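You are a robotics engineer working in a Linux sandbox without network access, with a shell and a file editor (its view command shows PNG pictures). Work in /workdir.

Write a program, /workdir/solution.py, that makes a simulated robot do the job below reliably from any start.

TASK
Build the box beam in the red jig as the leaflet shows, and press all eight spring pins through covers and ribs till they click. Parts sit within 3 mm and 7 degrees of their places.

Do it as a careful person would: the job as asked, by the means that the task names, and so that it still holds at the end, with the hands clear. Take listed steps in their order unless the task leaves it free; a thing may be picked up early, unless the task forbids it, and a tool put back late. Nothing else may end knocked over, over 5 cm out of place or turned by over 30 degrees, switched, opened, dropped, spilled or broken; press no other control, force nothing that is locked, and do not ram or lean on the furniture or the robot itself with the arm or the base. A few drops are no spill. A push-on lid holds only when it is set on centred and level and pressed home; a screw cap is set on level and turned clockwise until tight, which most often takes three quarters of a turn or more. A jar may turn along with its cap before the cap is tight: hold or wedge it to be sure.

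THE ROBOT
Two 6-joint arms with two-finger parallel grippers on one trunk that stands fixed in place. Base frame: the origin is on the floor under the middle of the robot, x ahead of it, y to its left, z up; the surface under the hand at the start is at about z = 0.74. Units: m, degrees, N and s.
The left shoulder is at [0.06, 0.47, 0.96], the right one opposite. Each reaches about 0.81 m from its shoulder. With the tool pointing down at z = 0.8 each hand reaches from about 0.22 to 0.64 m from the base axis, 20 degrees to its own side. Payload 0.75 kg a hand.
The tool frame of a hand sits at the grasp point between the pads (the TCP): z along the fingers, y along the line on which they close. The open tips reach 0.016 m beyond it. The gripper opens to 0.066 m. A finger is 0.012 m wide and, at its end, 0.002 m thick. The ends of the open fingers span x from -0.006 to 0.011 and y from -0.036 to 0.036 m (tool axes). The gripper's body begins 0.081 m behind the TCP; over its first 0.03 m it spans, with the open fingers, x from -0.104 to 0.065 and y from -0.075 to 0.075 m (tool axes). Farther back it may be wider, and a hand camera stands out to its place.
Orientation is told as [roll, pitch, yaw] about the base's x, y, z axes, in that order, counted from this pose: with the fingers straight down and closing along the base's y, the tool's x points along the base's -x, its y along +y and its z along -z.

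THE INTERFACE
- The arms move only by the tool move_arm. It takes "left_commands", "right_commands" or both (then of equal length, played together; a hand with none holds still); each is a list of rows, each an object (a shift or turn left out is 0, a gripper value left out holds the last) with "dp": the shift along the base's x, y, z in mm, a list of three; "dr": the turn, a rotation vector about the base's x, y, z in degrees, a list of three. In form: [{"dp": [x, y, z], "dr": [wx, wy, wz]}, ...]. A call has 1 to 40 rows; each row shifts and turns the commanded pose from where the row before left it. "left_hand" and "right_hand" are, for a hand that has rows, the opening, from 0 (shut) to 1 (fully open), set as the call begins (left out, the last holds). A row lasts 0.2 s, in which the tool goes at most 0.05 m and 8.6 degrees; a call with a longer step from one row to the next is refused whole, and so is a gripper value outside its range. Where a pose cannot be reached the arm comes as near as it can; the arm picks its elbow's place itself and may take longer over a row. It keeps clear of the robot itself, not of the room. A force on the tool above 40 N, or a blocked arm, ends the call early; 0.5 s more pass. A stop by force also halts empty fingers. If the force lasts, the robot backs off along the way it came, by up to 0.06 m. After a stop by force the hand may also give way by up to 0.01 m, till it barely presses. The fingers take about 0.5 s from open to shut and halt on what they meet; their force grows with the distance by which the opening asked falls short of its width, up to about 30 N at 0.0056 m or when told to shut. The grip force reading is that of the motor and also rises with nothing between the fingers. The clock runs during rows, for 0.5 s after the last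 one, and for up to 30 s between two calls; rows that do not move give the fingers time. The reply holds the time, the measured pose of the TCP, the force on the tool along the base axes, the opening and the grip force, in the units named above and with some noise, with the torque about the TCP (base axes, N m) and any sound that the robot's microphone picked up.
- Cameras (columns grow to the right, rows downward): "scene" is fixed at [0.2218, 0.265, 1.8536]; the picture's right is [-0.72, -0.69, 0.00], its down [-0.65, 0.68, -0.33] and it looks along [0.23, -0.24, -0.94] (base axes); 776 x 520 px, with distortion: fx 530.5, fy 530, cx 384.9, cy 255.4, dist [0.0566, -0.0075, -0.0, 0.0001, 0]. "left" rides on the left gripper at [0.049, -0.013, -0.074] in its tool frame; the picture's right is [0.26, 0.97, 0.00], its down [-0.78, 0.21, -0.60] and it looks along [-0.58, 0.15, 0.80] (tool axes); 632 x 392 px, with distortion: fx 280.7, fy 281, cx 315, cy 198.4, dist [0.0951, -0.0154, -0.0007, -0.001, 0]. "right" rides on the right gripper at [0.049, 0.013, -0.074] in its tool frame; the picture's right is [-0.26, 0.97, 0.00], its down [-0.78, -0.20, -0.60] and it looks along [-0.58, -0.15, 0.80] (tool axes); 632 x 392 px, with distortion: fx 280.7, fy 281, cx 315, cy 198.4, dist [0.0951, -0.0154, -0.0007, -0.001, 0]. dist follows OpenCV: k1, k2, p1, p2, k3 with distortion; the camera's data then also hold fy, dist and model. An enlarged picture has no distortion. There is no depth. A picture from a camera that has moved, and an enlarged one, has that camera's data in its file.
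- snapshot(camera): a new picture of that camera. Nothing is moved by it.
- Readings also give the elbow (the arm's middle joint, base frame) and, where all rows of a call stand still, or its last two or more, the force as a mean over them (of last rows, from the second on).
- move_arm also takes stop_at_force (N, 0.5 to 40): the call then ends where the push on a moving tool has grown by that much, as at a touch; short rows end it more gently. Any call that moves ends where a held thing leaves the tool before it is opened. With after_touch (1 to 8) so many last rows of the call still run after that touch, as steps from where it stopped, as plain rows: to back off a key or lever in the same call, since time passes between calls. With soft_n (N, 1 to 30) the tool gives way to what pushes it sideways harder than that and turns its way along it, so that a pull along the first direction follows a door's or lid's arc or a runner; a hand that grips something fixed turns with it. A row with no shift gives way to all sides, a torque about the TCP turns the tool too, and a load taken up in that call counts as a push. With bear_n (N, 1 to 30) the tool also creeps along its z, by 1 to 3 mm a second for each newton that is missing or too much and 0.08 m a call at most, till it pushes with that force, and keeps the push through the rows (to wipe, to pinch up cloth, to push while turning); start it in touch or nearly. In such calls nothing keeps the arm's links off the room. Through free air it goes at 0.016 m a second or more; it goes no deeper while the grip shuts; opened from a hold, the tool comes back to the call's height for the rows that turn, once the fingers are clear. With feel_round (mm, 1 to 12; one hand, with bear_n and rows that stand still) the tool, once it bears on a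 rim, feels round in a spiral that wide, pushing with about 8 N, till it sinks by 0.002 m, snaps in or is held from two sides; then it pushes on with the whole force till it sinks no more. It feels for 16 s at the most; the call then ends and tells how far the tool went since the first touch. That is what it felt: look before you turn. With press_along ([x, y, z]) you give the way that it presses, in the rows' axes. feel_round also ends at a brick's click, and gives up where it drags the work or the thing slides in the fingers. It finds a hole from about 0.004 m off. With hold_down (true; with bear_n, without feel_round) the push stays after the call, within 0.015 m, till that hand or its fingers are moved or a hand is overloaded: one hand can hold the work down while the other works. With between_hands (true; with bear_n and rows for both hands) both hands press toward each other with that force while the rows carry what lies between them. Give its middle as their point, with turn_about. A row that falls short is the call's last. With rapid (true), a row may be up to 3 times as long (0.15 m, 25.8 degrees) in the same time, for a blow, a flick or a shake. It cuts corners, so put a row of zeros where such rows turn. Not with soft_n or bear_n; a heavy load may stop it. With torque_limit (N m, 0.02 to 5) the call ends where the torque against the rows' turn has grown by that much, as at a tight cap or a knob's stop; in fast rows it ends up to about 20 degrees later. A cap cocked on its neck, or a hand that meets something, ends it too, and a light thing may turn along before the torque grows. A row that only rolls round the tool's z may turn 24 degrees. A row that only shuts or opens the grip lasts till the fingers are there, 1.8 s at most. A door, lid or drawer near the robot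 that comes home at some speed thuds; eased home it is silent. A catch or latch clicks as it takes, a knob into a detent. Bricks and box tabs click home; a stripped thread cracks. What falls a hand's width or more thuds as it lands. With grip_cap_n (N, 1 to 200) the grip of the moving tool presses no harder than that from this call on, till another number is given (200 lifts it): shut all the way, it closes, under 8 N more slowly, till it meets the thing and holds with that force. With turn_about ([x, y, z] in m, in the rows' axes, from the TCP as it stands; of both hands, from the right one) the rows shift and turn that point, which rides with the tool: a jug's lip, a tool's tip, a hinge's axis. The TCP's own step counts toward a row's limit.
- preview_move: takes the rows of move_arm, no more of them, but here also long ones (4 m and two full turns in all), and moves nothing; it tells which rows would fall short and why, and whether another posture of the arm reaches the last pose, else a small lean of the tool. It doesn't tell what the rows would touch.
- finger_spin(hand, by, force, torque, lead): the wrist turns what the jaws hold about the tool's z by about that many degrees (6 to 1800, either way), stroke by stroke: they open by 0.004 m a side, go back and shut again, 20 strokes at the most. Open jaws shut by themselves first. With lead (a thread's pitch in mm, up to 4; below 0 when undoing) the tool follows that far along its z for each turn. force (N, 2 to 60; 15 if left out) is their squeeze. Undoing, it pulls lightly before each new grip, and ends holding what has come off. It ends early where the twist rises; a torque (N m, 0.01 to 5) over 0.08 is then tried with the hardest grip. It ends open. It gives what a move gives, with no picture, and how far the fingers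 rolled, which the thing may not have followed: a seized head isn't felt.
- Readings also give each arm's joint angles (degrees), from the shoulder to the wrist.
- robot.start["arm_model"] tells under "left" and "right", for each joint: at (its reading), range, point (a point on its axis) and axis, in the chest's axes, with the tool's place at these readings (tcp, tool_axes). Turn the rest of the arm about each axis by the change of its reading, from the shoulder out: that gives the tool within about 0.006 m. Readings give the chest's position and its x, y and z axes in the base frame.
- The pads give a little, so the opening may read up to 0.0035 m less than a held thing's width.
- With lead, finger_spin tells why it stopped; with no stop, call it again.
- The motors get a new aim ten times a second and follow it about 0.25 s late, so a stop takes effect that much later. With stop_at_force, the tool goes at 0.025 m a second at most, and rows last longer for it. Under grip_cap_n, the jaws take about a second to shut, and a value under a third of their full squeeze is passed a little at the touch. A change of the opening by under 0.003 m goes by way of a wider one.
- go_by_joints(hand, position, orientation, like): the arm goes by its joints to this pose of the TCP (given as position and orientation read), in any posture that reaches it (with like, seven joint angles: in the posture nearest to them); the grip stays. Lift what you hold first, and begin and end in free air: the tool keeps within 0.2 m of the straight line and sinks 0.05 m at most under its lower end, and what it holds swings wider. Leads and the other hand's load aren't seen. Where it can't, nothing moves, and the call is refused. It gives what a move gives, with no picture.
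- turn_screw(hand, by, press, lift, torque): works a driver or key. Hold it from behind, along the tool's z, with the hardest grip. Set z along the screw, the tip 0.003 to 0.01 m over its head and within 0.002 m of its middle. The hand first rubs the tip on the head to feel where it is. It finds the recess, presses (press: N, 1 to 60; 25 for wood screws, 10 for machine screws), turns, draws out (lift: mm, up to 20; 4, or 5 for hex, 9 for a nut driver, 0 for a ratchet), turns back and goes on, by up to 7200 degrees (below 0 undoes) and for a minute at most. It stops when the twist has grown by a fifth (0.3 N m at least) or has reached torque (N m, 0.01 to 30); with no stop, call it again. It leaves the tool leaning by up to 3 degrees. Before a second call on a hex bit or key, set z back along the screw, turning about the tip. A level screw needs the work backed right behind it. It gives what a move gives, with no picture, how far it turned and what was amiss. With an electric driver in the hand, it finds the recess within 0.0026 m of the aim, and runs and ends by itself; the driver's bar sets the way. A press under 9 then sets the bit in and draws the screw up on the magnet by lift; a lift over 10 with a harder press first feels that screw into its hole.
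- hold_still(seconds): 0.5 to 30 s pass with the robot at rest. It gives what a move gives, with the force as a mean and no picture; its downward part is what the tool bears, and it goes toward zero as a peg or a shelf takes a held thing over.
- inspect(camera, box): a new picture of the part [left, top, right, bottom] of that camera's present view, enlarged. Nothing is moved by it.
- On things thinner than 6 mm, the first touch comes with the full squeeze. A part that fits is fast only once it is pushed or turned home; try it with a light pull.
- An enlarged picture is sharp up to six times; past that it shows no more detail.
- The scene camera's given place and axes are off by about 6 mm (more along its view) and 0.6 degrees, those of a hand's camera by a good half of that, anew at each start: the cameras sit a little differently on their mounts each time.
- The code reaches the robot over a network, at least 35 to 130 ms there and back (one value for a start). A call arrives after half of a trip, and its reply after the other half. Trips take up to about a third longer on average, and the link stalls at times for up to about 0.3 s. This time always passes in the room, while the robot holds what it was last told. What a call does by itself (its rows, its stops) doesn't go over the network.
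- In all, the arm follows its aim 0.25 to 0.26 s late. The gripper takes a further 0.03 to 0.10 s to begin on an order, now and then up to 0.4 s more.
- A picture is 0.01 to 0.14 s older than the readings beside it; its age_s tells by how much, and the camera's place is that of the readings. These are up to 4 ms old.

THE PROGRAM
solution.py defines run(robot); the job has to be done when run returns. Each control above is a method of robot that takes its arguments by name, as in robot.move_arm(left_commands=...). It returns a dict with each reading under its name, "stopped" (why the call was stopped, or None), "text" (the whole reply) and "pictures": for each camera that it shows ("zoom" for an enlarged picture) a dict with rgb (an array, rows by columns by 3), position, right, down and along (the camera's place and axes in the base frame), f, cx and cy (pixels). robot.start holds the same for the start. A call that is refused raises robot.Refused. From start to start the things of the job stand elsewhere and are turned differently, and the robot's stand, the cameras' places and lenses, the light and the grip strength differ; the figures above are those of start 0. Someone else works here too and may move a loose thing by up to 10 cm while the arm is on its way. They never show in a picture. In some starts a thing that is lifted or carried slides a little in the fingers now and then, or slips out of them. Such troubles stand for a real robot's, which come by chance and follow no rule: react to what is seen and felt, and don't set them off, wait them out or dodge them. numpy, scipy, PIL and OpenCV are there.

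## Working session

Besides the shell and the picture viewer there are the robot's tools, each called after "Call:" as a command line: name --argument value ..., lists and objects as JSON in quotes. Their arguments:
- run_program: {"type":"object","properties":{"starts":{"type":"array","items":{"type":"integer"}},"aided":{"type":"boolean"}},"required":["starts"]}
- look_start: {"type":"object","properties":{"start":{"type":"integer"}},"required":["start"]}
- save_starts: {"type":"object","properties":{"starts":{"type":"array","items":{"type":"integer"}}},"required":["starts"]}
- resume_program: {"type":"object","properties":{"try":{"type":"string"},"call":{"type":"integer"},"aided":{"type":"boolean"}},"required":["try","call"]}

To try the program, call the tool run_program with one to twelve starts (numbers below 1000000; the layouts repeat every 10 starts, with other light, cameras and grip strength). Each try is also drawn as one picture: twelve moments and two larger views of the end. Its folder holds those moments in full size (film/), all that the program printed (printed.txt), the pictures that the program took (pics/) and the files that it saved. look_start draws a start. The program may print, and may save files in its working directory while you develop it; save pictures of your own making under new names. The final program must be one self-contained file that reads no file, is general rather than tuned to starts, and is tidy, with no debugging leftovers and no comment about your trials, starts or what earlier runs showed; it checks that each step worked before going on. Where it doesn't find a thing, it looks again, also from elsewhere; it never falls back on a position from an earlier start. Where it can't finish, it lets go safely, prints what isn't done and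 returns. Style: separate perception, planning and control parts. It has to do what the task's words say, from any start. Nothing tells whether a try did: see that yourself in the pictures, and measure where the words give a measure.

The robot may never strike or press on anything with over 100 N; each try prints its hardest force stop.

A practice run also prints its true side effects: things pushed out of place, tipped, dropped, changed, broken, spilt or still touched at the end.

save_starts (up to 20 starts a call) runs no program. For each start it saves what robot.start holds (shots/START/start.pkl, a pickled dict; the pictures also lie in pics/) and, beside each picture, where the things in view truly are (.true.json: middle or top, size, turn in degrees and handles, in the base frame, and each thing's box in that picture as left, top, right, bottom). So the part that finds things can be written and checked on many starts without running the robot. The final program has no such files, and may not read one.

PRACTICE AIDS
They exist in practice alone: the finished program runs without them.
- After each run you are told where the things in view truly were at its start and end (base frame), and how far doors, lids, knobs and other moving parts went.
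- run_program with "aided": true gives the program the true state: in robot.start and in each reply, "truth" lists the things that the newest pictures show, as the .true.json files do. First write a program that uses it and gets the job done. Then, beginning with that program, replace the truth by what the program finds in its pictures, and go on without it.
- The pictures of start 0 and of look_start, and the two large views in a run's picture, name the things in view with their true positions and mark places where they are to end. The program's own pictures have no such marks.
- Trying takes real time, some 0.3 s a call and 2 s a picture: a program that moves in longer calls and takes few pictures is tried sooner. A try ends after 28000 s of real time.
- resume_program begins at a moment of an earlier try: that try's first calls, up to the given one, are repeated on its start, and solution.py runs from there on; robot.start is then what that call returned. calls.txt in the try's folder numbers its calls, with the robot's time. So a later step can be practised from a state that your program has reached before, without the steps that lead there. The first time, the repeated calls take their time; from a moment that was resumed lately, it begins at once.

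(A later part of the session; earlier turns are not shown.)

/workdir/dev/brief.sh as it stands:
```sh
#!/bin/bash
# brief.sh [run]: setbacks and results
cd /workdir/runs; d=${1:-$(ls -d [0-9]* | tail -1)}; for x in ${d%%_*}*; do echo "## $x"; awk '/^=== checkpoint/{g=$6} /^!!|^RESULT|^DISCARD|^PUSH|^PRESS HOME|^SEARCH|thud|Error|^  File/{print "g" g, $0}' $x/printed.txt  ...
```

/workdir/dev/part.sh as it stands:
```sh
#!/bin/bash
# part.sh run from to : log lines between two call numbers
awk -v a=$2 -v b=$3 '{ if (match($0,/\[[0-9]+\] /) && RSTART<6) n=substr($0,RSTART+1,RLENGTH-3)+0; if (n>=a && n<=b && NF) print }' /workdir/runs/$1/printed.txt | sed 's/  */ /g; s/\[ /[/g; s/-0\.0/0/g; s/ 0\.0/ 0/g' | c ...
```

Call:
run_program --starts '[100,102,103,104,105,106,108,109,111,112,114,117]'

```text
start 100: the program ran to its end; ended at 1830 s after 836 calls; force stops 0; side effects: none; picture: runs/050_start100/film.png
truly, at the start (base frame, m): notched channel middle [0.418, 0.064, 0.763], turned -90.0 degrees; flanged rib middle [0.489, 0.151, 0.759], turned -4.0 degrees; flanged rib middle [0.442, 0.263, 0.759], turned -121.0 degrees; flanged rib middle [0.501, 0.557, 0.759], turned -164.0 degrees; flanged rib middle [0.336, 0.299, 0.759], turned 74.0 degrees; baffle plate middle [0.595, 0.43, 0.779], turned -90.0 degrees; baffle plate middle [0.595, 0.39, 0.779], turned -90.0 degrees; baffle plate middle [0.595, 0.35, 0.779], turned -90.0 degrees; hat cover middle [0.352, -0.183, 0.748], turned -13.0 degrees; hat cover middle [0.468, -0.162, 0.748], turned -97.0 degrees; spring pin middle [0.413, -0.269, 0.746], turned -16.0 degrees; spring pin middle [0.327, 0.208, 0.746], turned 57.0 degrees; spring pin middle [0.601, -0.31, 0.746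], turned 121.0 degrees; spring pin middle [0.369, -0.1, 0.746], turned -81.0 degrees; spring pin middle [0.478, -0.28, 0.746], turned -67.0 degrees; spring pin middle [0.474, 0.043, 0.746], turned 170.0 degrees
truly, at the end (base frame, m): notched channel middle [0.555, 0.11, 0.773], turned -90.0 degrees; flanged rib middle [0.555, 0.077, 0.771], turned -90.0 degrees; flanged rib middle [0.555, 0.015, 0.771], turned 89.0 degrees; flanged rib middle [0.555, 0.143, 0.771], turned 90.0 degrees; flanged rib middle [0.555, 0.205, 0.771], turned -90.0 degrees; baffle plate middle [0.555, -0.018, 0.785], turned 90.0 degrees; baffle plate middle [0.555, 0.11, 0.785], turned -90.0 degrees; baffle plate middle [0.556, 0.238, 0.785], turned -90.0 degrees; hat cover middle [0.555, 0.174, 0.798], turned 90.0 degrees; hat cover middle [0.555, 0.046, 0.798], turned 90.0 degrees; spring pin middle [0.539, 0.204, 0.803], turned 98.0 degrees; spring pin middle [0.572, 0.204, 0.803], turned 52.0 degrees; spring pin middle [0.538, 0.017, 0.803], turned 58.0 degrees; spring pin middle [0.571, 0.076, 0.803], turned 106.0 degrees; spring pin middle [0.538, 0.144, 0.803], turned 106.0 degrees; spring pin middle [0.571, 0.016, 0.803], turned -58.0 degrees

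start 102: the program ran to its end; ended at 1684 s after 755 calls; force stops 0; side effects: none; picture: runs/050_start102/film.png
truly, at the start (base frame, m): notched channel middle [0.361, 0.056, 0.763], turned -92.0 degrees; flanged rib middle [0.353, 0.348, 0.759], turned 74.0 degrees; flanged rib middle [0.272, 0.064, 0.759], turned -168.0 degrees; flanged rib middle [0.282, 0.24, 0.759], turned -38.0 degrees; flanged rib middle [0.409, 0.283, 0.759], turned 154.0 degrees; baffle plate middle [0.545, 0.28, 0.779], turned -90.0 degrees; baffle plate middle [0.545, 0.24, 0.779], turned -90.0 degrees; baffle plate middle [0.545, 0.2, 0.779], turned -90.0 degrees; hat cover middle [0.331, -0.393, 0.748], turned 42.0 degrees; hat cover middle [0.443, -0.352, 0.748], turned -96.0 degrees; spring pin middle [0.581, -0.224, 0.746], turned -110.0 degrees; spring pin middle [0.688, -0.272, 0.746], turned -158.0 degrees; spring pin middle [0.583, -0.359, 0.746], turned 164.0 degrees; spring pin middle [0.39, -0.145, 0.746], turned -93.0 degrees; spring pin middle [0.603, -0.076, 0.746], turned -159.0 degrees; spring pin middle [0.354, -0.239, 0.746], turned -173.0 degrees
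truly, at the end (base frame, m): notched channel middle [0.505, -0.04, 0.773], turned -90.0 degrees; baffle plate middle [0.505, 0.088, 0.785], turned -90.0 degrees; baffle plate middle [0.506, -0.04, 0.785], turned -90.0 degrees; baffle plate middle [0.506, -0.169, 0.785], turned 90.0 degrees; hat cover middle [0.505, -0.104, 0.798], turned -90.0 degrees; hat cover middle [0.505, 0.024, 0.798], turned 90.0 degrees; spring pin middle [0.521, -0.006, 0.803], turned 92.0 degrees; spring pin middle [0.522, 0.054, 0.803], turned 110.0 degrees; spring pin middle [0.489, -0.006, 0.803], turned 123.0 degrees; spring pin middle [0.489, 0.054, 0.803], turned 138.0 degrees; spring pin middle [0.488, -0.074, 0.803], turned 43.0 degrees; spring pin middle [0.489, -0.134, 0.803], turned 105.0 degrees; spring pin middle [0.522, -0.134, 0.803], turned 127.0 degrees; spring pin middle [0.521, -0.074, 0.803], turned 110.0 degrees

start 103: the program ran to its end; ended at 1751 s after 772 calls; force stops 0; side effects: none; picture: runs/050_start103/film.png
truly, at the start (base frame, m): notched channel middle [0.371, 0.101, 0.763], turned -85.0 degrees; flanged rib middle [0.397, 0.305, 0.759], turned 89.0 degrees; flanged rib middle [0.673, 0.198, 0.759], turned 102.0 degrees; flanged rib middle [0.646, 0.109, 0.759], turned -174.0 degrees; flanged rib middle [0.646, 0.323, 0.759], turned 137.0 degrees; baffle plate middle [0.545, 0.33, 0.779], turned -90.0 degrees; baffle plate middle [0.545, 0.29, 0.779], turned -90.0 degrees; baffle plate middle [0.545, 0.25, 0.779], turned -90.0 degrees; hat cover middle [0.272, -0.063, 0.748], turned 104.0 degrees; hat cover middle [0.42, -0.283, 0.748], turned -84.0 degrees; spring pin middle [0.749, -0.328, 0.746], turned 135.0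 degrees; spring pin middle [0.292, -0.328, 0.746], turned -161.0 degrees; spring pin middle [0.325, -0.166, 0.746], turned 103.0 degrees; spring pin middle [0.332, -0.26, 0.746], turned -110.0 degrees; spring pin middle [0.41, -0.165, 0.746], turned -19.0 degrees; spring pin middle [0.626, -0.193, 0.746], turned -118.0 degrees
truly, at the end (base frame, m): notched channel middle [0.505, 0.01, 0.773], turned 90.0 degrees; flanged rib middle [0.505, -0.023, 0.771], turned -90.0 degrees; flanged rib middle [0.506, -0.085, 0.771], turned 90.0 degrees; flanged rib middle [0.505, 0.043, 0.771], turned 90.0 degrees; baffle plate middle [0.506, -0.118, 0.785], turned 90.0 degrees; baffle plate middle [0.506, 0.01, 0.785], turned -90.0 degrees; baffle plate middle [0.506, 0.138, 0.785], turned -90.0 degrees; hat cover middle [0.506, -0.053, 0.798], turned 90.0 degrees; hat cover middle [0.506, 0.074, 0.798], turned 90.0 degrees; spring pin middle [0.488, -0.024, 0.803], turned 131.0 degrees; spring pin middle [0.522, 0.104, 0.803], turned 124.0 degrees; spring pin middle [0.522, 0.044, 0.803], turned 98.0 degrees; spring pin middle [0.489, 0.044, 0.803], turned 86.0 degrees; spring pin middle [0.489, 0.104, 0.803], turned 125.0 degrees; spring pin middle [0.489, -0.084, 0.803], turned 92.0 degrees; spring pin middle [0.522, -0.083, 0.803], turned 75.0 degrees

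start 104: the program ran to its end; ended at 2246 s after 1063 calls; force stops 2, the hardest at 44 N; side effects: none; picture: runs/050_start104/film.png
truly, at the start (base frame, m): notched channel middle [0.363, -0.03, 0.763], turned -90.0 degrees; flanged rib middle [0.487, 0.373, 0.759], turned -161.0 degrees; flanged rib middle [0.58, 0.161, 0.759], turned -80.0 degrees; flanged rib middle [0.346, 0.185, 0.759], turned -153.0 degrees; flanged rib middle [0.415, 0.194, 0.759], turned -79.0 degrees; baffle plate middle [0.545, 0.28, 0.779], turned -90.0 degrees; baffle plate middle [0.545, 0.24, 0.779], turned -90.0 degrees; baffle plate middle [0.545, 0.2, 0.779], turned -90.0 degrees; hat cover middle [0.283, -0.149, 0.748], turned 80.0 degrees; hat cover middle [0.426, -0.259, 0.748], turned 163.0 degrees; spring pin middle [0.661, -0.401, 0.746], turned -98.0 degrees; spring pin middle [0.423, -0.065, 0.746], turned 170.0 degrees; spring pin middle [0.507, -0.406, 0.746], turned -90.0 degrees; spring pin middle [0.274, -0.403, 0.746], turned -152.0 degrees; spring pin middle [0.438, -0.118, 0.75], turned -63.0 degrees; spring pin middle [0.435, -0.177, 0.746], turned -3.0 degrees
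truly, at the end (base frame, m): notched channel middle [0.505, -0.04, 0.773], turned -90.0 degrees; flanged rib middle [0.505, -0.135, 0.771], turned 90.0 degrees; flanged rib middle [0.506, -0.007, 0.771], turned 90.0 degrees; flanged rib middle [0.505, -0.073, 0.771], turned -90.0 degrees; baffle plate middle [0.505, -0.168, 0.785], turned 90.0 degrees; baffle plate middle [0.506, -0.04, 0.785], turned 90.0 degrees; baffle plate middle [0.505, 0.088, 0.785], turned -90.0 degrees; hat cover middle [0.506, 0.024, 0.798], turned 90.0 degrees; hat cover middle [0.505, -0.103, 0.798], turned 90.0 degrees; spring pin middle [0.488, 0.054, 0.803], turned 91.0 degrees; spring pin middle [0.488, -0.134, 0.803], turned 44.0 degrees; spring pin middle [0.522, -0.074, 0.803], turned 75.0 degrees; spring pin middle [0.488, -0.074, 0.803], turned -159.0 degrees; spring pin middle [0.489, -0.006, 0.803], turned 89.0 degrees; spring pin middle [0.522, -0.006, 0.803], turned -180.0 degrees; spring pin middle [0.521, 0.054, 0.803], turned 123.0 degrees

start 105: the program ran to its end; ended at 1649 s after 758 calls; force stops 0; side effects: none; picture: runs/050_start105/film.png
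truly, at the start (base frame, m): notched channel middle [0.378, -0.001, 0.763], turned 94.0 degrees; flanged rib middle [0.364, 0.207, 0.759], turned -17.0 degrees; flanged rib middle [0.375, 0.382, 0.759], turned 89.0 degrees; flanged rib middle [0.458, 0.429, 0.759], turned -146.0 degrees; flanged rib middle [0.666, 0.227, 0.759], turned -126.0 degrees; baffle plate middle [0.545, 0.38, 0.779], turned -90.0 degrees; baffle plate middle [0.545, 0.34, 0.779], turned -90.0 degrees; baffle plate middle [0.545, 0.3, 0.779], turned -90.0 degrees; hat cover middle [0.36, -0.292, 0.748], turned 118.0 degrees; hat cover middle [0.493, -0.366, 0.748], turned -8.0 degrees; spring pin middle [0.627, -0.06, 0.746], turned -172.0 degrees; spring pin middle [0.625, 0.085, 0.746], turned -41.0 degrees; spring pin middle [0.27, 0.052, 0.746], turned 42.0 degrees; spring pin middle [0.407, -0.194, 0.746], turned 87.0 degrees; spring pin middle [0.673, -0.129, 0.746], turned 168.0 degrees; spring pin middle [0.442, -0.119, 0.746], turned -159.0 degrees
truly, at the end (base frame, m): notched channel middle [0.505, 0.06, 0.773], turned 90.0 degrees; flanged rib middle [0.505, -0.035, 0.771], turned 90.0 degrees; baffle plate middle [0.505, -0.068, 0.785], turned 90.0 degrees; baffle plate middle [0.506, 0.06, 0.785], turned -90.0 degrees; baffle plate middle [0.505, 0.188, 0.785], turned 90.0 degrees; hat cover middle [0.506, 0.124, 0.798], turned 90.0 degrees; hat cover middle [0.505, -0.004, 0.798], turned -90.0 degrees; spring pin middle [0.489, 0.025, 0.803], turned 155.0 degrees; spring pin middle [0.522, 0.154, 0.803], turned 87.0 degrees; spring pin middle [0.522, 0.094, 0.803], turned 105.0 degrees; spring pin middle [0.489, 0.094, 0.802], turned 107.0 degrees; spring pin middle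 [0.488, -0.034, 0.803], turned 94.0 degrees; spring pin middle [0.522, 0.026, 0.803], turned 76.0 degrees; spring pin middle [0.489, 0.154, 0.803], turned 103.0 degrees; spring pin middle [0.522, -0.034, 0.803], turned 102.0 degrees; blue clevis bracket middle [0.36, -0.895, 0.755], turned -86.0 degrees

start 106: the program ran to its end; ended at 1823 s after 830 calls; force stops 0; side effects: none; picture: runs/050_start106/film.png
truly, at the start (base frame, m): notched channel middle [0.421, 0.097, 0.763], turned -91.0 degrees; flanged rib middle [0.328, 0.014, 0.759], turned -114.0 degrees; flanged rib middle [0.715, 0.336, 0.759], turned 87.0 degrees; flanged rib middle [0.454, 0.294, 0.759], turned 56.0 degrees; flanged rib middle [0.35, 0.309, 0.759], turned -123.0 degrees; baffle plate middle [0.595, 0.43, 0.779], turned -90.0 degrees; baffle plate middle [0.595, 0.39, 0.779], turned -90.0 degrees; baffle plate middle [0.595, 0.35, 0.779], turned -90.0 degrees; hat cover middle [0.362, -0.21, 0.748], turned 16.0 degrees; hat cover middle [0.484, -0.269, 0.748], turned -75.0 degrees; spring pin middle [0.628, 0.052, 0.746], turned 158.0 degrees; spring pin middle [0.685, -0.289, 0.746], turned 38.0 degrees; spring pin middle [0.291, -0.113, 0.746], turned -73.0 degrees; spring pin middle [0.461, -0.149, 0.746], turned 20.0 degrees; spring pin middle [0.49, 0.089, 0.746], turned -167.0 degrees; spring pin middle [0.493, -0.092, 0.746], turned 72.0 degrees
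truly, at the end (base frame, m): notched channel middle [0.555, 0.11, 0.773], turned -90.0 degrees; flanged rib middle [0.555, 0.077, 0.771], turned -90.0 degrees; flanged rib middle [0.555, 0.205, 0.771], turned -90.0 degrees; flanged rib middle [0.555, 0.143, 0.771], turned 90.0 degrees; baffle plate middle [0.555, -0.018, 0.785], turned 90.0 degrees; baffle plate middle [0.556, 0.11, 0.785], turned -90.0 degrees; baffle plate middle [0.555, 0.238, 0.785], turned -90.0 degrees; hat cover middle [0.555, 0.046, 0.798], turned -90.0 degrees; hat cover middle [0.555, 0.175, 0.798], turned 90.0 degrees; spring pin middle [0.571, 0.204, 0.803], turned 134.0 degrees; spring pin middle [0.539, 0.016, 0.802], turned 61.0 degrees; spring pin middle [0.538, 0.145, 0.803], turned 98.0 degrees; spring pin middle [0.571, 0.145, 0.803], turned 84.0 degrees; spring pin middle [0.539, 0.076, 0.802], turned 150.0 degrees; spring pin middle [0.572, 0.076, 0.803], turned 123.0 degrees; spring pin middle [0.538, 0.204, 0.803], turned 151.0 degrees

start 108: the program ran to its end; ended at 1785 s after 772 calls; force stops 0; side effects: none; picture: runs/050_start108/film.png
truly, at the start (base frame, m): notched channel middle [0.386, 0.0, 0.763], turned -112.0 degrees; flanged rib middle [0.437, 0.316, 0.759], turned 82.0 degrees; flanged rib middle [0.655, 0.202, 0.759], turned -165.0 degrees; flanged rib middle [0.595, 0.433, 0.759], turned -33.0 degrees; flanged rib middle [0.424, 0.249, 0.759], turned 12.0 degrees; baffle plate middle [0.595, 0.33, 0.779], turned -90.0 degrees; baffle plate middle [0.595, 0.29, 0.779], turned -90.0 degrees; baffle plate middle [0.595, 0.25, 0.779], turned -90.0 degrees; hat cover middle [0.34, -0.399, 0.748], turned -93.0 degrees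; hat cover middle [0.443, -0.237, 0.748], turned 2.0 degrees; spring pin middle [0.642, -0.052, 0.746], turned -118.0 degrees; spring pin middle [0.516, -0.159, 0.755], turned -3.0 degrees; spring pin middle [0.656, -0.125, 0.746], turned 134.0 degrees; spring pin middle [0.334, -0.28, 0.746], turned -144.0 degrees; spring pin middle [0.496, 0.074, 0.755], turned -82.0 degrees; spring pin middle [0.593, -0.422, 0.746], turned 92.0 degrees
truly, at the end (base frame, m): notched channel middle [0.555, 0.01, 0.773], turned -90.0 degrees; baffle plate middle [0.555, -0.118, 0.785], turned 90.0 degrees; baffle plate middle [0.555, 0.01, 0.785], turned -90.0 degrees; baffle plate middle [0.555, 0.138, 0.785], turned -90.0 degrees; hat cover middle [0.555, 0.074, 0.798], turned 90.0 degrees; hat cover middle [0.555, -0.053, 0.798], turned -90.0 degrees; spring pin middle [0.572, 0.104, 0.803], turned 158.0 degrees; spring pin middle [0.571, -0.084, 0.803], turned 97.0 degrees; spring pin middle [0.538, -0.084, 0.803], turned 63.0 degrees; spring pin middle [0.571, 0.044, 0.803], turned 135.0 degrees; spring pin middle [0.571, -0.024, 0.803], turned 142.0 degrees; spring pin middle [0.538, 0.044, 0.803], turned 123.0 degrees; spring pin middle [0.539, 0.104, 0.803], turned 120.0 degrees; spring pin middle [0.538, -0.024, 0.803], turned 105.0 degrees

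start 109: the program ran to its end; ended at 1784 s after 780 calls; force stops 0; side effects: none; picture: runs/050_start109/film.png
truly, at the start (base frame, m): notched channel middle [0.43, 0.003, 0.763], turned -91.0 degrees; flanged rib middle [0.335, 0.25, 0.759], turned 172.0 degrees; flanged rib middle [0.551, 0.401, 0.759], turned 100.0 degrees; flanged rib middle [0.708, 0.134, 0.759], turned -164.0 degrees; flanged rib middle [0.438, 0.419, 0.759], turned 165.0 degrees; baffle plate middle [0.595, 0.33, 0.779], turned -90.0 degrees; baffle plate middle [0.595, 0.29, 0.779], turned -90.0 degrees; baffle plate middle [0.595, 0.25, 0.779], turned -90.0 degrees; hat cover middle [0.328, -0.219, 0.748], turned -91.0 degrees; hat cover middle [0.438, -0.237, 0.748], turned 113.0 degrees; spring pin middle [0.65, -0.228, 0.746], turned 49.0 degrees; spring pin middle [0.679, -0.443, 0.746], turned -152.0 degrees; spring pin middle [0.356, -0.377, 0.746], turned -179.0 degrees; spring pin middle [0.648, -0.061, 0.746], turned 153.0 degrees; spring pin middle [0.432, -0.395, 0.746], turned -77.0 degrees; spring pin middle [0.346, 0.046, 0.746], turned -84.0 degrees
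truly, at the end (base frame, m): notched channel middle [0.555, 0.01, 0.773], turned -90.0 degrees; flanged rib middle [0.555, 0.043, 0.771], turned 90.0 degrees; flanged rib middle [0.556, -0.023, 0.771], turned -90.0 degrees; baffle plate middle [0.555, -0.118, 0.785], turned 90.0 degrees; baffle plate middle [0.556, 0.01, 0.785], turned -90.0 degrees; baffle plate middle [0.556, 0.138, 0.785], turned -90.0 degrees; hat cover middle [0.555, 0.074, 0.798], turned -90.0 degrees; hat cover middle [0.556, -0.053, 0.798], turned -90.0 degrees; spring pin middle [0.539, -0.083, 0.802], turned 133.0 degrees; spring pin middle [0.539, 0.044, 0.803], turned 108.0 degrees; spring pin middle [0.539, 0.105, 0.803], turned 125.0 degrees; spring pin middle [0.572, 0.105, 0.803], turned 123.0 degrees; spring pin middle [0.572, -0.023, 0.803], turned 119.0 degrees; spring pin middle [0.572, 0.044, 0.803], turned 110.0 degrees; spring pin middle [0.572, -0.083, 0.803], turned 94.0 degrees; spring pin middle [0.539, -0.023, 0.803], turned 35.0 degrees

start 111: the program ran to its end; ended at 1718 s after 791 calls; force stops 0; side effects: none; picture: runs/050_start111/film.png
truly, at the start (base frame, m): notched channel middle [0.409, 0.086, 0.763], turned 93.0 degrees; flanged rib middle [0.609, 0.102, 0.759], turned -9.0 degrees; flanged rib middle [0.663, 0.263, 0.759], turned -86.0 degrees; flanged rib middle [0.638, 0.185, 0.759], turned -18.0 degrees; flanged rib middle [0.389, 0.315, 0.759], turned -66.0 degrees; baffle plate middle [0.545, 0.33, 0.779], turned -90.0 degrees; baffle plate middle [0.545, 0.29, 0.779], turned -90.0 degrees; baffle plate middle [0.545, 0.25, 0.779], turned -90.0 degrees; hat cover middle [0.674, -0.314, 0.748], turned 42.0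 degrees; hat cover middle [0.626, -0.079, 0.748], turned 102.0 degrees; spring pin middle [0.398, -0.255, 0.746], turned -31.0 degrees; spring pin middle [0.325, -0.301, 0.746], turned 120.0 degrees; spring pin middle [0.523, -0.183, 0.746], turned -101.0 degrees; spring pin middle [0.277, -0.172, 0.746], turned 118.0 degrees; spring pin middle [0.321, -0.018, 0.746], turned 91.0 degrees; spring pin middle [0.436, -0.108, 0.746], turned 10.0 degrees
truly, at the end (base frame, m): notched channel middle [0.505, 0.01, 0.773], turned 90.0 degrees; flanged rib middle [0.505, -0.085, 0.771], turned 90.0 degrees; flanged rib middle [0.505, -0.023, 0.771], turned -90.0 degrees; flanged rib middle [0.506, 0.043, 0.771], turned 90.0 degrees; baffle plate middle [0.506, -0.117, 0.785], turned 90.0 degrees; baffle plate middle [0.506, 0.01, 0.785], turned -90.0 degrees; baffle plate middle [0.506, 0.138, 0.785], turned -90.0 degrees; hat cover middle [0.505, 0.074, 0.798], turned -90.0 degrees; hat cover middle [0.506, -0.053, 0.798], turned 90.0 degrees; spring pin middle [0.522, -0.024, 0.803], turned 58.0 degrees; spring pin middle [0.522, 0.044, 0.803], turned 93.0 degrees; spring pin middle [0.488, -0.084, 0.803], turned 127.0 degrees; spring pin middle [0.488, 0.104, 0.803], turned 109.0 degrees; spring pin middle [0.522, -0.084, 0.803], turned 94.0 degrees; spring pin middle [0.489, -0.024, 0.803], turned 167.0 degrees; spring pin middle [0.521, 0.104, 0.803], turned 94.0 degrees

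start 112: the program ran to its end; ended at 1473 s after 670 calls; force stops 0; side effects: none; picture: runs/050_start112/film.png
truly, at the start (base frame, m): notched channel middle [0.361, 0.056, 0.763], turned -92.0 degrees; flanged rib middle [0.353, 0.348, 0.759], turned 74.0 degrees; flanged rib middle [0.272, 0.064, 0.759], turned -168.0 degrees; flanged rib middle [0.282, 0.24, 0.759], turned -38.0 degrees; flanged rib middle [0.409, 0.283, 0.759], turned 154.0 degrees; baffle plate middle [0.545, 0.28, 0.779], turned -90.0 degrees; baffle plate middle [0.545, 0.24, 0.779], turned -90.0 degrees; baffle plate middle [0.545, 0.2, 0.779], turned -90.0 degrees; hat cover middle [0.331, -0.393, 0.748], turned 42.0 degrees; hat cover middle [0.443, -0.352, 0.748], turned -96.0 degrees; spring pin middle [0.581, -0.224, 0.746], turned -110.0 degrees; spring pin middle [0.688, -0.272, 0.746], turned -158.0 degrees; spring pin middle [0.583, -0.359, 0.746], turned 164.0 degrees; spring pin middle [0.39, -0.145, 0.746], turned -93.0 degrees; spring pin middle [0.603, -0.076, 0.746], turned -159.0 degrees; spring pin middle [0.354, -0.239, 0.746], turned -173.0 degrees
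truly, at the end (base frame, m): notched channel middle [0.505, -0.04, 0.773], turned -90.0 degrees; flanged rib middle [0.505, -0.135, 0.771], turned 90.0 degrees; baffle plate middle [0.505, -0.168, 0.785], turned 90.0 degrees; baffle plate middle [0.505, -0.04, 0.785], turned -90.0 degrees; baffle plate middle [0.506, 0.088, 0.785], turned -90.0 degrees; hat cover middle [0.506, -0.103, 0.798], turned -90.0 degrees; hat cover middle [0.505, 0.024, 0.798], turned 90.0 degrees; spring pin middle [0.522, -0.074, 0.802], turned 88.0 degrees; spring pin middle [0.489, -0.074, 0.803], turned 77.0 degrees; spring pin middle [0.489, -0.134, 0.803], turned 74.0 degrees; spring pin middle [0.522, -0.134, 0.803], turned 94.0 degrees; spring pin middle [0.522, 0.054, 0.803], turned 83.0 degrees; spring pin middle [0.522, -0.006, 0.803], turned 82.0 degrees; spring pin middle [0.489, 0.054, 0.803], turned 98.0 degrees; spring pin middle [0.489, -0.006, 0.803], turned 96.0 degrees; orange rivet box middle [0.41, -0.915, 0.754], turned -4.0 degrees

start 114: the program ran to its end; ended at 1789 s after 775 calls; force stops 0; side effects: none; picture: runs/050_start114/film.png
truly, at the start (base frame, m): notched channel middle [0.363, -0.03, 0.763], turned -90.0 degrees; flanged rib middle [0.487, 0.373, 0.759], turned -161.0 degrees; flanged rib middle [0.58, 0.161, 0.759], turned -80.0 degrees; flanged rib middle [0.346, 0.185, 0.759], turned -153.0 degrees; flanged rib middle [0.415, 0.194, 0.759], turned -79.0 degrees; baffle plate middle [0.545, 0.28, 0.779], turned -90.0 degrees; baffle plate middle [0.545, 0.24, 0.779], turned -90.0 degrees; baffle plate middle [0.545, 0.2, 0.779], turned -90.0 degrees; hat cover middle [0.283, -0.149, 0.748], turned 80.0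 degrees; hat cover middle [0.426, -0.259, 0.748], turned 163.0 degrees; spring pin middle [0.661, -0.401, 0.746], turned -98.0 degrees; spring pin middle [0.423, -0.065, 0.746], turned 170.0 degrees; spring pin middle [0.507, -0.406, 0.746], turned -90.0 degrees; spring pin middle [0.274, -0.403, 0.746], turned -152.0 degrees; spring pin middle [0.438, -0.118, 0.75], turned -63.0 degrees; spring pin middle [0.435, -0.177, 0.746], turned -3.0 degrees
truly, at the end (base frame, m): notched channel middle [0.505, -0.04, 0.773], turned -90.0 degrees; flanged rib middle [0.505, -0.134, 0.771], turned 90.0 degrees; flanged rib middle [0.505, -0.073, 0.771], turned -90.0 degrees; baffle plate middle [0.505, -0.167, 0.785], turned 90.0 degrees; baffle plate middle [0.505, -0.04, 0.785], turned 90.0 degrees; baffle plate middle [0.505, 0.089, 0.785], turned -90.0 degrees; hat cover middle [0.505, 0.025, 0.798], turned 90.0 degrees; hat cover middle [0.505, -0.104, 0.798], turned 90.0 degrees; spring pin middle [0.489, -0.133, 0.803], turned 66.0 degrees; spring pin middle [0.488, 0.055, 0.803], turned 87.0 degrees; spring pin middle [0.488, -0.074, 0.803], turned 61.0 degrees; spring pin middle [0.488, -0.006, 0.803], turned 110.0 degrees; spring pin middle [0.522, -0.133, 0.804], turned 93.0 degrees; spring pin middle [0.521, -0.006, 0.803], turned 176.0 degrees; spring pin middle [0.521, 0.055, 0.803], turned 137.0 degrees; spring pin middle [0.521, -0.074, 0.804], turned 120.0 degrees

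start 117: the program ran to its end; ended at 1746 s after 789 calls; force stops 0; side effects: none; picture: runs/050_start117/film.png
truly, at the start (base frame, m): notched channel middle [0.375, -0.029, 0.763], turned -98.0 degrees; flanged rib middle [0.527, 0.137, 0.759], turned 7.0 degrees; flanged rib middle [0.565, 0.305, 0.759], turned -76.0 degrees; flanged rib middle [0.511, 0.253, 0.759], turned -78.0 degrees; flanged rib middle [0.431, 0.302, 0.759], turned -103.0 degrees; baffle plate middle [0.595, 0.23, 0.779], turned -90.0 degrees; baffle plate middle [0.595, 0.19, 0.779], turned -90.0 degrees; baffle plate middle [0.595, 0.15, 0.779], turned -90.0 degrees; hat cover middle [0.382, -0.383, 0.748], turned -84.0 degrees; hat cover middle [0.457, -0.34, 0.748], turned -86.0 degrees; spring pin middle [0.366, -0.258, 0.746], turned 22.0 degrees; spring pin middle [0.479, -0.065, 0.749], turned -92.0 degrees; spring pin middle [0.319, -0.203, 0.746], turned 7.0 degrees; spring pin middle [0.529, -0.278, 0.746], turned -114.0 degrees; spring pin middle [0.627, -0.214, 0.748], turned -85.0 degrees; spring pin middle [0.78, -0.43, 0.746], turned 29.0 degrees
truly, at the end (base frame, m): notched channel middle [0.555, -0.09, 0.773], turned -90.0 degrees; flanged rib middle [0.556, -0.185, 0.771], turned 90.0 degrees; flanged rib middle [0.555, -0.123, 0.771], turned -90.0 degrees; baffle plate middle [0.555, -0.218, 0.785], turned 90.0 degrees; baffle plate middle [0.555, -0.09, 0.785], turned 90.0 degrees; baffle plate middle [0.555, 0.038, 0.785], turned -90.0 degrees; hat cover middle [0.555, -0.154, 0.798], turned -90.0 degrees; hat cover middle [0.555, -0.025, 0.798], turned 90.0 degrees; spring pin middle [0.572, 0.004, 0.803], turned 91.0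 degrees; spring pin middle [0.538, 0.004, 0.803], turned 108.0 degrees; spring pin middle [0.572, -0.056, 0.803], turned 106.0 degrees; spring pin middle [0.572, -0.183, 0.803], turned -86.0 degrees; spring pin middle [0.539, -0.184, 0.803], turned 64.0 degrees; spring pin middle [0.844, -0.359, 0.746], turned -110.0 degrees; spring pin middle [0.539, -0.056, 0.802], turned 93.0 degrees; spring pin middle [0.572, -0.124, 0.803], turned 110.0 degrees
```

```bash
cd /workdir && dev/brief.sh 050; cat /tmp/dead.txt | sort -k2 -n | cut -c1-80
```

```text
## 050_start100
g0) PUSH pin [638. -222. 747.] by right t22H way [-3. -39. 0.]
g0) PUSH pin [639. -224. 746.] by right t22H way [-1. -39. 0.]
g0) PUSH pin [636. 48. 746.] by left t43H way [24. 54. 0.]
g0) PUSH pin [636. 47. 746.] by left t43H way [25. 53. 0.]
g18) RESULT 18 calls 836 real 1262
## 050_start102
g0) PUSH pin [585. -354. 746.] by right t0H way [13. -57. 0.]
g0) PUSH pin [586. -353. 746.] by right t0H way [7. -59. 0.]
g1) !! [111] the left arm's move ended early: stopped in row 11 (left hand): the held thing left the tool
g1) SEARCH ['rib']
g18) RESULT 18 calls 755 real 1188
## 050_start103
g17) !! [727] the fingers shut to 19 mm on the pin
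g18) RESULT 18 calls 772 real 1208
## 050_start104
g13) !! [544] the right arm's move ended early: stopped in row 8 (right hand): the held thing left the tool
g13) !! [584] the right arm's move ended early: stopped in row 10 (right hand): the held thing left the tool
g13) !! [606] the pin is not seen in the fingers
g13) !! [607] the right arm's move ended early: stopped in row 1 (right hand): the held thing left the tool
g15) !! [725] the fingers shut to 21 mm on the pin
g16) !! [790] the fingers shut to 19 mm on the pin
g16) PUSH pin [342. -63. 746.] by left t12H way [11. 11. -0.]
g16) PUSH pin [341. -63. 746.] by left t12H way [11. 11. -0.]
g16) PUSH pin [269. -385. 746.] by right t0L way [15. 5. -0.]
g16) !! [827] the right arm's move ended early: out of reach
g17) !! [876] the fingers shut to 22 mm on the pin
g17) !! [894] the fingers shut to 24 mm on the pin
g17) !! [912] the fingers shut to 29 mm on the pin
g17) PUSH pin [272. -383. 744.] by right t0H way [15. 5. -0.]
g17) !! [929] the right arm's move ended early: stopped in row 6 (right hand): the force on the tool passed its limit at 40 N 
g17) PUSH pin [275. -385. 742.] by right t0H way [11. -12. 0.]
g17) !! [951] the right arm's move ended early: stopped in row 3 (right hand): the force on the tool passed its limit at 44 N 
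g17) PUSH pin [277. -385. 741.] by right t37H way [10. -12. 0.]
g17) !! [1009] the pin is not seen in the fingers
g17) !! [1011] the pin is not seen in the fingers
g17) DISCARD pin
g18) RESULT 18 calls 1063 real 1589
## 050_start105
g2) !! [137] the rib is held up, 12 mm short
g18) RESULT 18 calls 758 real 1166
## 050_start106
g0) PUSH pin [623. 50. 746.] by left t37H way [17. 19. 0.]
g0) PUSH pin [624. 50. 746.] by left t37H way [18. 19. 0.]
g13) !! [583] the pin is not where it was
g18) RESULT 18 calls 830 real 1313
## 050_start108
g14) !! [611] the pin isn't home
g14) PRESS HOME [0.8 -0.3 1.4 -0.5 1.1 -84.0]
g18) RESULT 18 calls 772 real 1247
## 050_start109
g11) !! [489] the pin doesn't go in
g11) !! [527] the pin has slid in the fingers
g17) !! [715] the pin is not where it was
g17) SEARCH ['pin']
g18) RESULT 18 calls 780 real 1273
## 050_start111
g0) PUSH pin [526. -186. 746.] by right t0L way [38. 8. 0.]
g3) !! [143] the fingers shut to 55 mm on the rib
g16) !! [676] the fingers don't get down beside the pin, 4 mm short
g16) !! [711] the fingers shut to 20 mm on the pin
g18) RESULT 18 calls 791 real 1247
## 050_start112
g0) PUSH pin [584. -352. 746.] by right t0L way [16. -57. 0.]
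g0) PUSH pin [585. -353. 746.] by right t0H way [6. -59. 0.]
g18) RESULT 18 calls 670 real 1061
## 050_start114
g12) !! [499] the right arm's move ended early: stopped in row 7 (right hand): the held thing left the tool
g18) RESULT 18 calls 775 real 1249
## 050_start117
g0) !! [52] the fingers shut to 0 mm on the pin
g17) !! [703] no hand gets at the pin
g17) SEARCH ['pin']
g17) !! [715] no hand gets at the pin
g17) SEARCH ['pin']
g17) !! [727] no hand gets at the pin
g17) SEARCH ['pin']
g17) !! [739] no hand gets at the pin
g17) SEARCH ['pin']
g17) !! [751] no hand gets at the pin
g17) SEARCH ['pin']
g17) !! [763] no hand gets at the pin
g17) SEARCH ['pin']
g17) !! [775] no hand gets at the pin
g17) SEARCH ['pin']
g17) !! [787] no hand gets at the pin
g17) RESULT 17 calls 789 real 1223
596 -198 232 take 0.0 None 0s
652 -194 109 take 1.7 None 0s
606 -193 29 take 0.5 None 0s
645 -180 33 take 0.8 None 0s
645 -179 297 take 1.8 None 0s
589 -173 308 take 2.0 None 0s
597 -168 267 take 0.1 None 0s
617 -162 224 take 1.8 None 0s
647 -159 264 take 2.0 None 0s
633 -158 135 take 2.0 None 0s
612 -156 145 take 3.1 None 0s
657 -150 174 take 1.8 None 0s
622 -148 343 take 2.5 None 0s
596 -147 349 take 3.4 None 0s
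576 -142 69 take 3.2 None 0s
633 -141 143 take 1.7 None 0s
575 -138 243 take 5.2 push 2.0+4.7 right [-7.3 -14.2 0.0] 10s
641 -137 289 take 3.3 None 0s
582 -133 102 take 3.1 None 0s
615 -130 48 take 2.5 None 0s
583 -127 202 take 4.9 None 1s
660 -120 92 take 2.4 None 0s
578 -115 275 take 1.5 None 0s
624 -114 302 take 4.8 None 0s
625 -114 95 take 5.3 push 0.4+3.8 right [7.3 -14.2 0.0] 5s
590 -113 270 take 1.0 None 0s
660 -113 306 take 2.3 None 0s
635 -109 48 take 1.3 None 0s
600 -97 208 take 6.1 push 1.0+4.8 right [-10.4 -12.2 0.0] 27s
655 -97 152 take 4.2 None 0s
650 -96 8 take 3.7 None 0s
582 -81 34 take 9.1 None 9s
611 -77 172 take 6.6 push 1.4+6.8 right [-15.8 2.3 0.0] 95s
586 -76 114 take inf push 2.8+16.0 right [-6.5 14.6 0.0] 20s
646 -71 351 take 6.3 push 2.1+4.8 right [-6.2 -38.5 0.0] 7s
589 -70 83 take inf None 13s
599 -69 339 take 7.2 push 0.6+7.1 right [-11.7 11.0 0.0] 17s
657 -67 106 take 9.0 push 2.3+4.8 right [4.5 -15.4 0.0] 9s
645 -65 198 take 5.5 push 2.4+4.4 right [4.9 -15.2 0.0] 6s
591 -63 167 take 9.3 push 0.6+13.7 right [-13.1 9.2 0.0] 13s
651 -61 212 take 5.5 push 1.7+2.6 right [20.8 -33.0 0.0] 6s
638 -54 75 take 7.0 push 0.7+12.1 right [-2.0 15.9 0.0] 17s
604 -52 132 take inf push 1.4+16.0 right [-5.6 15.0 0.0] 20s
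619 -51 345 take 9.9 push 1.0+13.7 right [-12.7 9.7 0.0] 25s
597 -40 353 take inf None 5s
633 -35 28 take inf None 8s
606 -34 6 take inf None 6s
586 -32 52 take inf None 8s
617 -31 271 take inf None 3s
640 -27 54 take inf None 7s
640 -25 220 take inf None 2s
602 -21 71 take inf None 4s
639 -3 330 take inf None 4s
629 0 12 take inf None 2s
640 2 330 take inf None 1s
581 9 137 take inf None 6s
648 9 292 take inf None 1s
591 11 290 take inf None 8s
577 12 307 take inf None 5s
604 12 137 take inf None 5s
636 16 155 take inf None 2s
609 19 164 take inf None 4s
610 26 56 take inf push 1.4+14.5 left [-13.2 -9.0 0.0] 19s
627 29 188 take inf None 3s
657 39 195 take 14.0 None 1s
648 42 217 take 14.0 push 2.3+16.0 left [-12.8 -9.6 0.0] 5s
657 49 122 take 5.5 push 1.2+6.6 left [8.4 -13.6 0.0] 2s
604 51 10 take 10.2 push 1.4+8.8 left [-15.6 3.5 0.0] 47s
594 54 76 take 4.1 None 0s
658 56 285 take 8.7 push 1.2+10.6 left [9.6 -12.8 0.0] 11s
597 58 90 take 3.4 None 0s
617 59 106 take 2.5 None 0s
601 60 109 take 2.7 None 0s
606 61 218 take 7.9 push 1.3+5.9 left [-9.8 12.6 0.0] 8s
656 63 242 take 6.1 push 1.6+10.0 left [14.1 -7.6 0.0] 10s
625 66 227 take 7.6 push 2.0+3.1 left [10.9 11.7 0.0] 3s
585 70 246 take 4.4 None 0s
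635 76 101 take 2.8 None 0s
624 77 262 take 4.0 None 0s
648 89 170 take 3.9 None 0s
645 92 238 take 2.4 None 0s
646 110 8 take 2.7 None 0s
617 114 52 take 4.4 None 0s
615 121 103 take 0.8 None 0s
590 126 273 take 0.8 None 0s
```

```bash
cd /workdir && dev/part.sh 050_start117 44 75 | grep -v 'seen_pl' | head -50; echo; dev/part.sh 049_start107 44 100 | grep -v 'seen_pl\|glide' | head -60; ls runs/050_start117/v0[4-6]*
```

```text
 [45] resting_fit 0.52/0.41 n91 d [-1.0 -0.1 -0.6 -0.2 -0.1 -0.6]
 [45] resting_fit 0.34/0.15 n87 d [1.5 0.7 0.2 -0.6 -0.5 8.0]
 [46] glide [0.6 -2.4 0.1 -0.3 -0.3 -0.3]
 [47] step h11 [1.0 -1.2 13.7] rot 0.6
 [48] step h7 [0.6 -0.8 7.1] rot 0.4
 [49] grip 19 -> 19.2 force 0
 [50] step h1 [1.9 0.6 5.0] rot 1.1
 [51] grip 0 -> 0 force 26.0
 [52] grip 19 -> 18.3 force 0
!! [52] the fingers shut to 0 mm on the pin
the fingers shut to 0 mm on the pin
 [53] glide [0.1 -3.7 -1.6 -0.1 0.1 -0.5]
SURVEY baf[599 149 779] baf[598 189 779] baf[598 229 779] cha[380 -30 763] rib[530 136 759] rib[434 300 759] rib[567 303 759] rib[514 252 759] cov[463 -342 749] cov[388 -
PICK channel [380. -30. 763.] by right t25H o66.0 w54 sk[0 0] cost 0.9 final True
 [64] resting_fit 0.67/0.57 n493 d [0.6 0.5 0.2 0.2 0.2 -0.1]
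 [65] glide [-0.1 0 -0.7 0 -0.2 0.4]
 [66] step h4 [-1.1 -1.1 2.0] rot 0.7
 [67] step h0 [-0.6 -0.4 -1.1] rot 0.9
 [68] grip 0 -> 53.8 force 32.8
 [69] glide [1.3 1.1 1.3 0.1 -0.2 -0.2]
 [70] hold #0 0.65/0.58 0.65/0.59 d [0.0 -0.2 -0.4 0 -0.2 -0.3]
BUILD IN channel [0. 0. 0.] by right t24H bend 34
 [72] hold #0 0.72/0.64 0.72/0.64 d [0.0 -0.1 0 -0.1 -0.1 -0.1]
 [73] glide [-1.2 -0.3 0.5 -0.3 -0.3 -0.1]
 [74] step h20 [-2.1 -0.5 16.9] rot 0.7
 [75] step h16 [-0.4 -0.2 16.2] rot 0.7

 [47] resting_fit 0.47/0.38 n106 d [-1.3 -4.1 -0.1 0 0 1.7]
 [47] resting_fit 0.32/0.19 n105 d [0.9 -3.8 0 -0.3 -0.2 2.2]
PUSH pin [784. -430. 746.] by right t49L way [-20. 33. 0.]
 [49] resting_fit 0.49/0.37 n126 d [0.1 0 -0.6 0 0 -0.7]
 [49] resting_fit 0.34/0.14 n125 d [-2.5 1.5 -0.8 -0.3 -0.3 4.5]
 [51] step h4 [-1.0 1.0 2.6] rot 0.5
 [52] step h0 [-0.2 -0.4 0.3] rot 0.5
 [54] step h0 [-1.4 -0.4 -2.0] rot 0.5
SURVEY baf[600 150 779] baf[600 190 779] baf[600 230 779] cha[380 -30 762] rib[532 136 759] rib[435 301 759] rib[515 253 759] rib[569 305 759] cov[464 -340 748] cov[389 -
PICK pin [793. -420. 746.] by right t51L o30 w12 sk[24 26] cost 12.9 final False
 [67] resting_fit 0.58/0.49 n82 d [-1.5 -3.1 -0.4 -0.1 -0.1 0.3]
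 [67] resting_fit 0.33/0.19 n78 d [2.2 -2.9 0.7 -0.6 -0.5 9.6]
 [69] step h11 [0 0.2 10.5] rot 0.3
 [70] step h7 [1.2 -0.4 7.5] rot 0.3
 [71] grip 19 -> 19.2 force 0.1
 [72] step h1 [1.0 -0.6 4.0] rot 1.0
 [73] grip 0 -> 3.2 force 6.8
!! [73] the fingers shut to 3 mm on the pin
the fingers shut to 3 mm on the pin
 [75] hold #2 01/0.01 09/0.08 0.18/0.07 d [-6.8 -4.0 13.0 15.8 26.7 15.6]
!! [75] the pin is not seen in the fingers
DISCARD pin
 [77] step h66 [-0.4 -0.4 65.3] rot 0.4
 [78] step h59 [0.1 0.2 58.6] rot 0.4
 [79] step h52 [-0.1 0.3 51.8] rot 0.4
 [80] step h45 [-0.2 -0.1 45.0] rot 0.4
 [81] step h38 [0.1 0.4 37.1] rot 0.5
 [82] step h31 [-0.5 -1.6 30.4] rot 0.5
 [83] step h24 [-2.8 3.3 25.2] rot 1.1
 [84] move_arm: stopped in row 2 (right hand): the held thing left the tool; the commanded pose is now the measured one
!! [84] the right arm's move ended early: stopped in row 2 (right hand): the held thing left the tool; the commanded pose is now the measured one
the right arm's move ended early: stopped in row 2 (right hand): the held thing left the tool; the commanded pose is now the measured one
SURVEY baf[600 150 779] baf[600 190 779] baf[600 230 779] cha[380 -30 762] rib[531 136 759] rib[435 301 759] rib[515 253 759] rib[569 305 759] cov[464 -340 748] cov[389 -
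PICK channel [380. -30. 762.] by right t25H o66.0 w54 sk[0 0] cost 1.0 final True
 [98] resting_fit 0.72/0.61 n501 d [-0.2 1.1 0.1 -0.1 0.4 -0.1]
 [100] step h4 [-1.0 -1.5 2.9] rot 0.4
runs/050_start117/v045.jpg
runs/050_start117/v064.jpg
```

```bash
cd /workdir && grep -l "" runs/0[34]*7/printed.txt | while read f; do echo $f; grep -E "^(PUSH|PICK) pin \[7[5-9]" $f | sed 's/  */ /g' | cut -c1-150; done
```

```text
runs/037_start17/printed.txt
runs/038_start27/printed.txt
runs/039_start37/printed.txt
runs/040_start47/printed.txt
runs/041_start57/printed.txt
runs/044_start77/printed.txt
runs/046_start87/printed.txt
runs/047_start97/printed.txt
runs/048_start87/printed.txt
runs/049_start107/printed.txt
```

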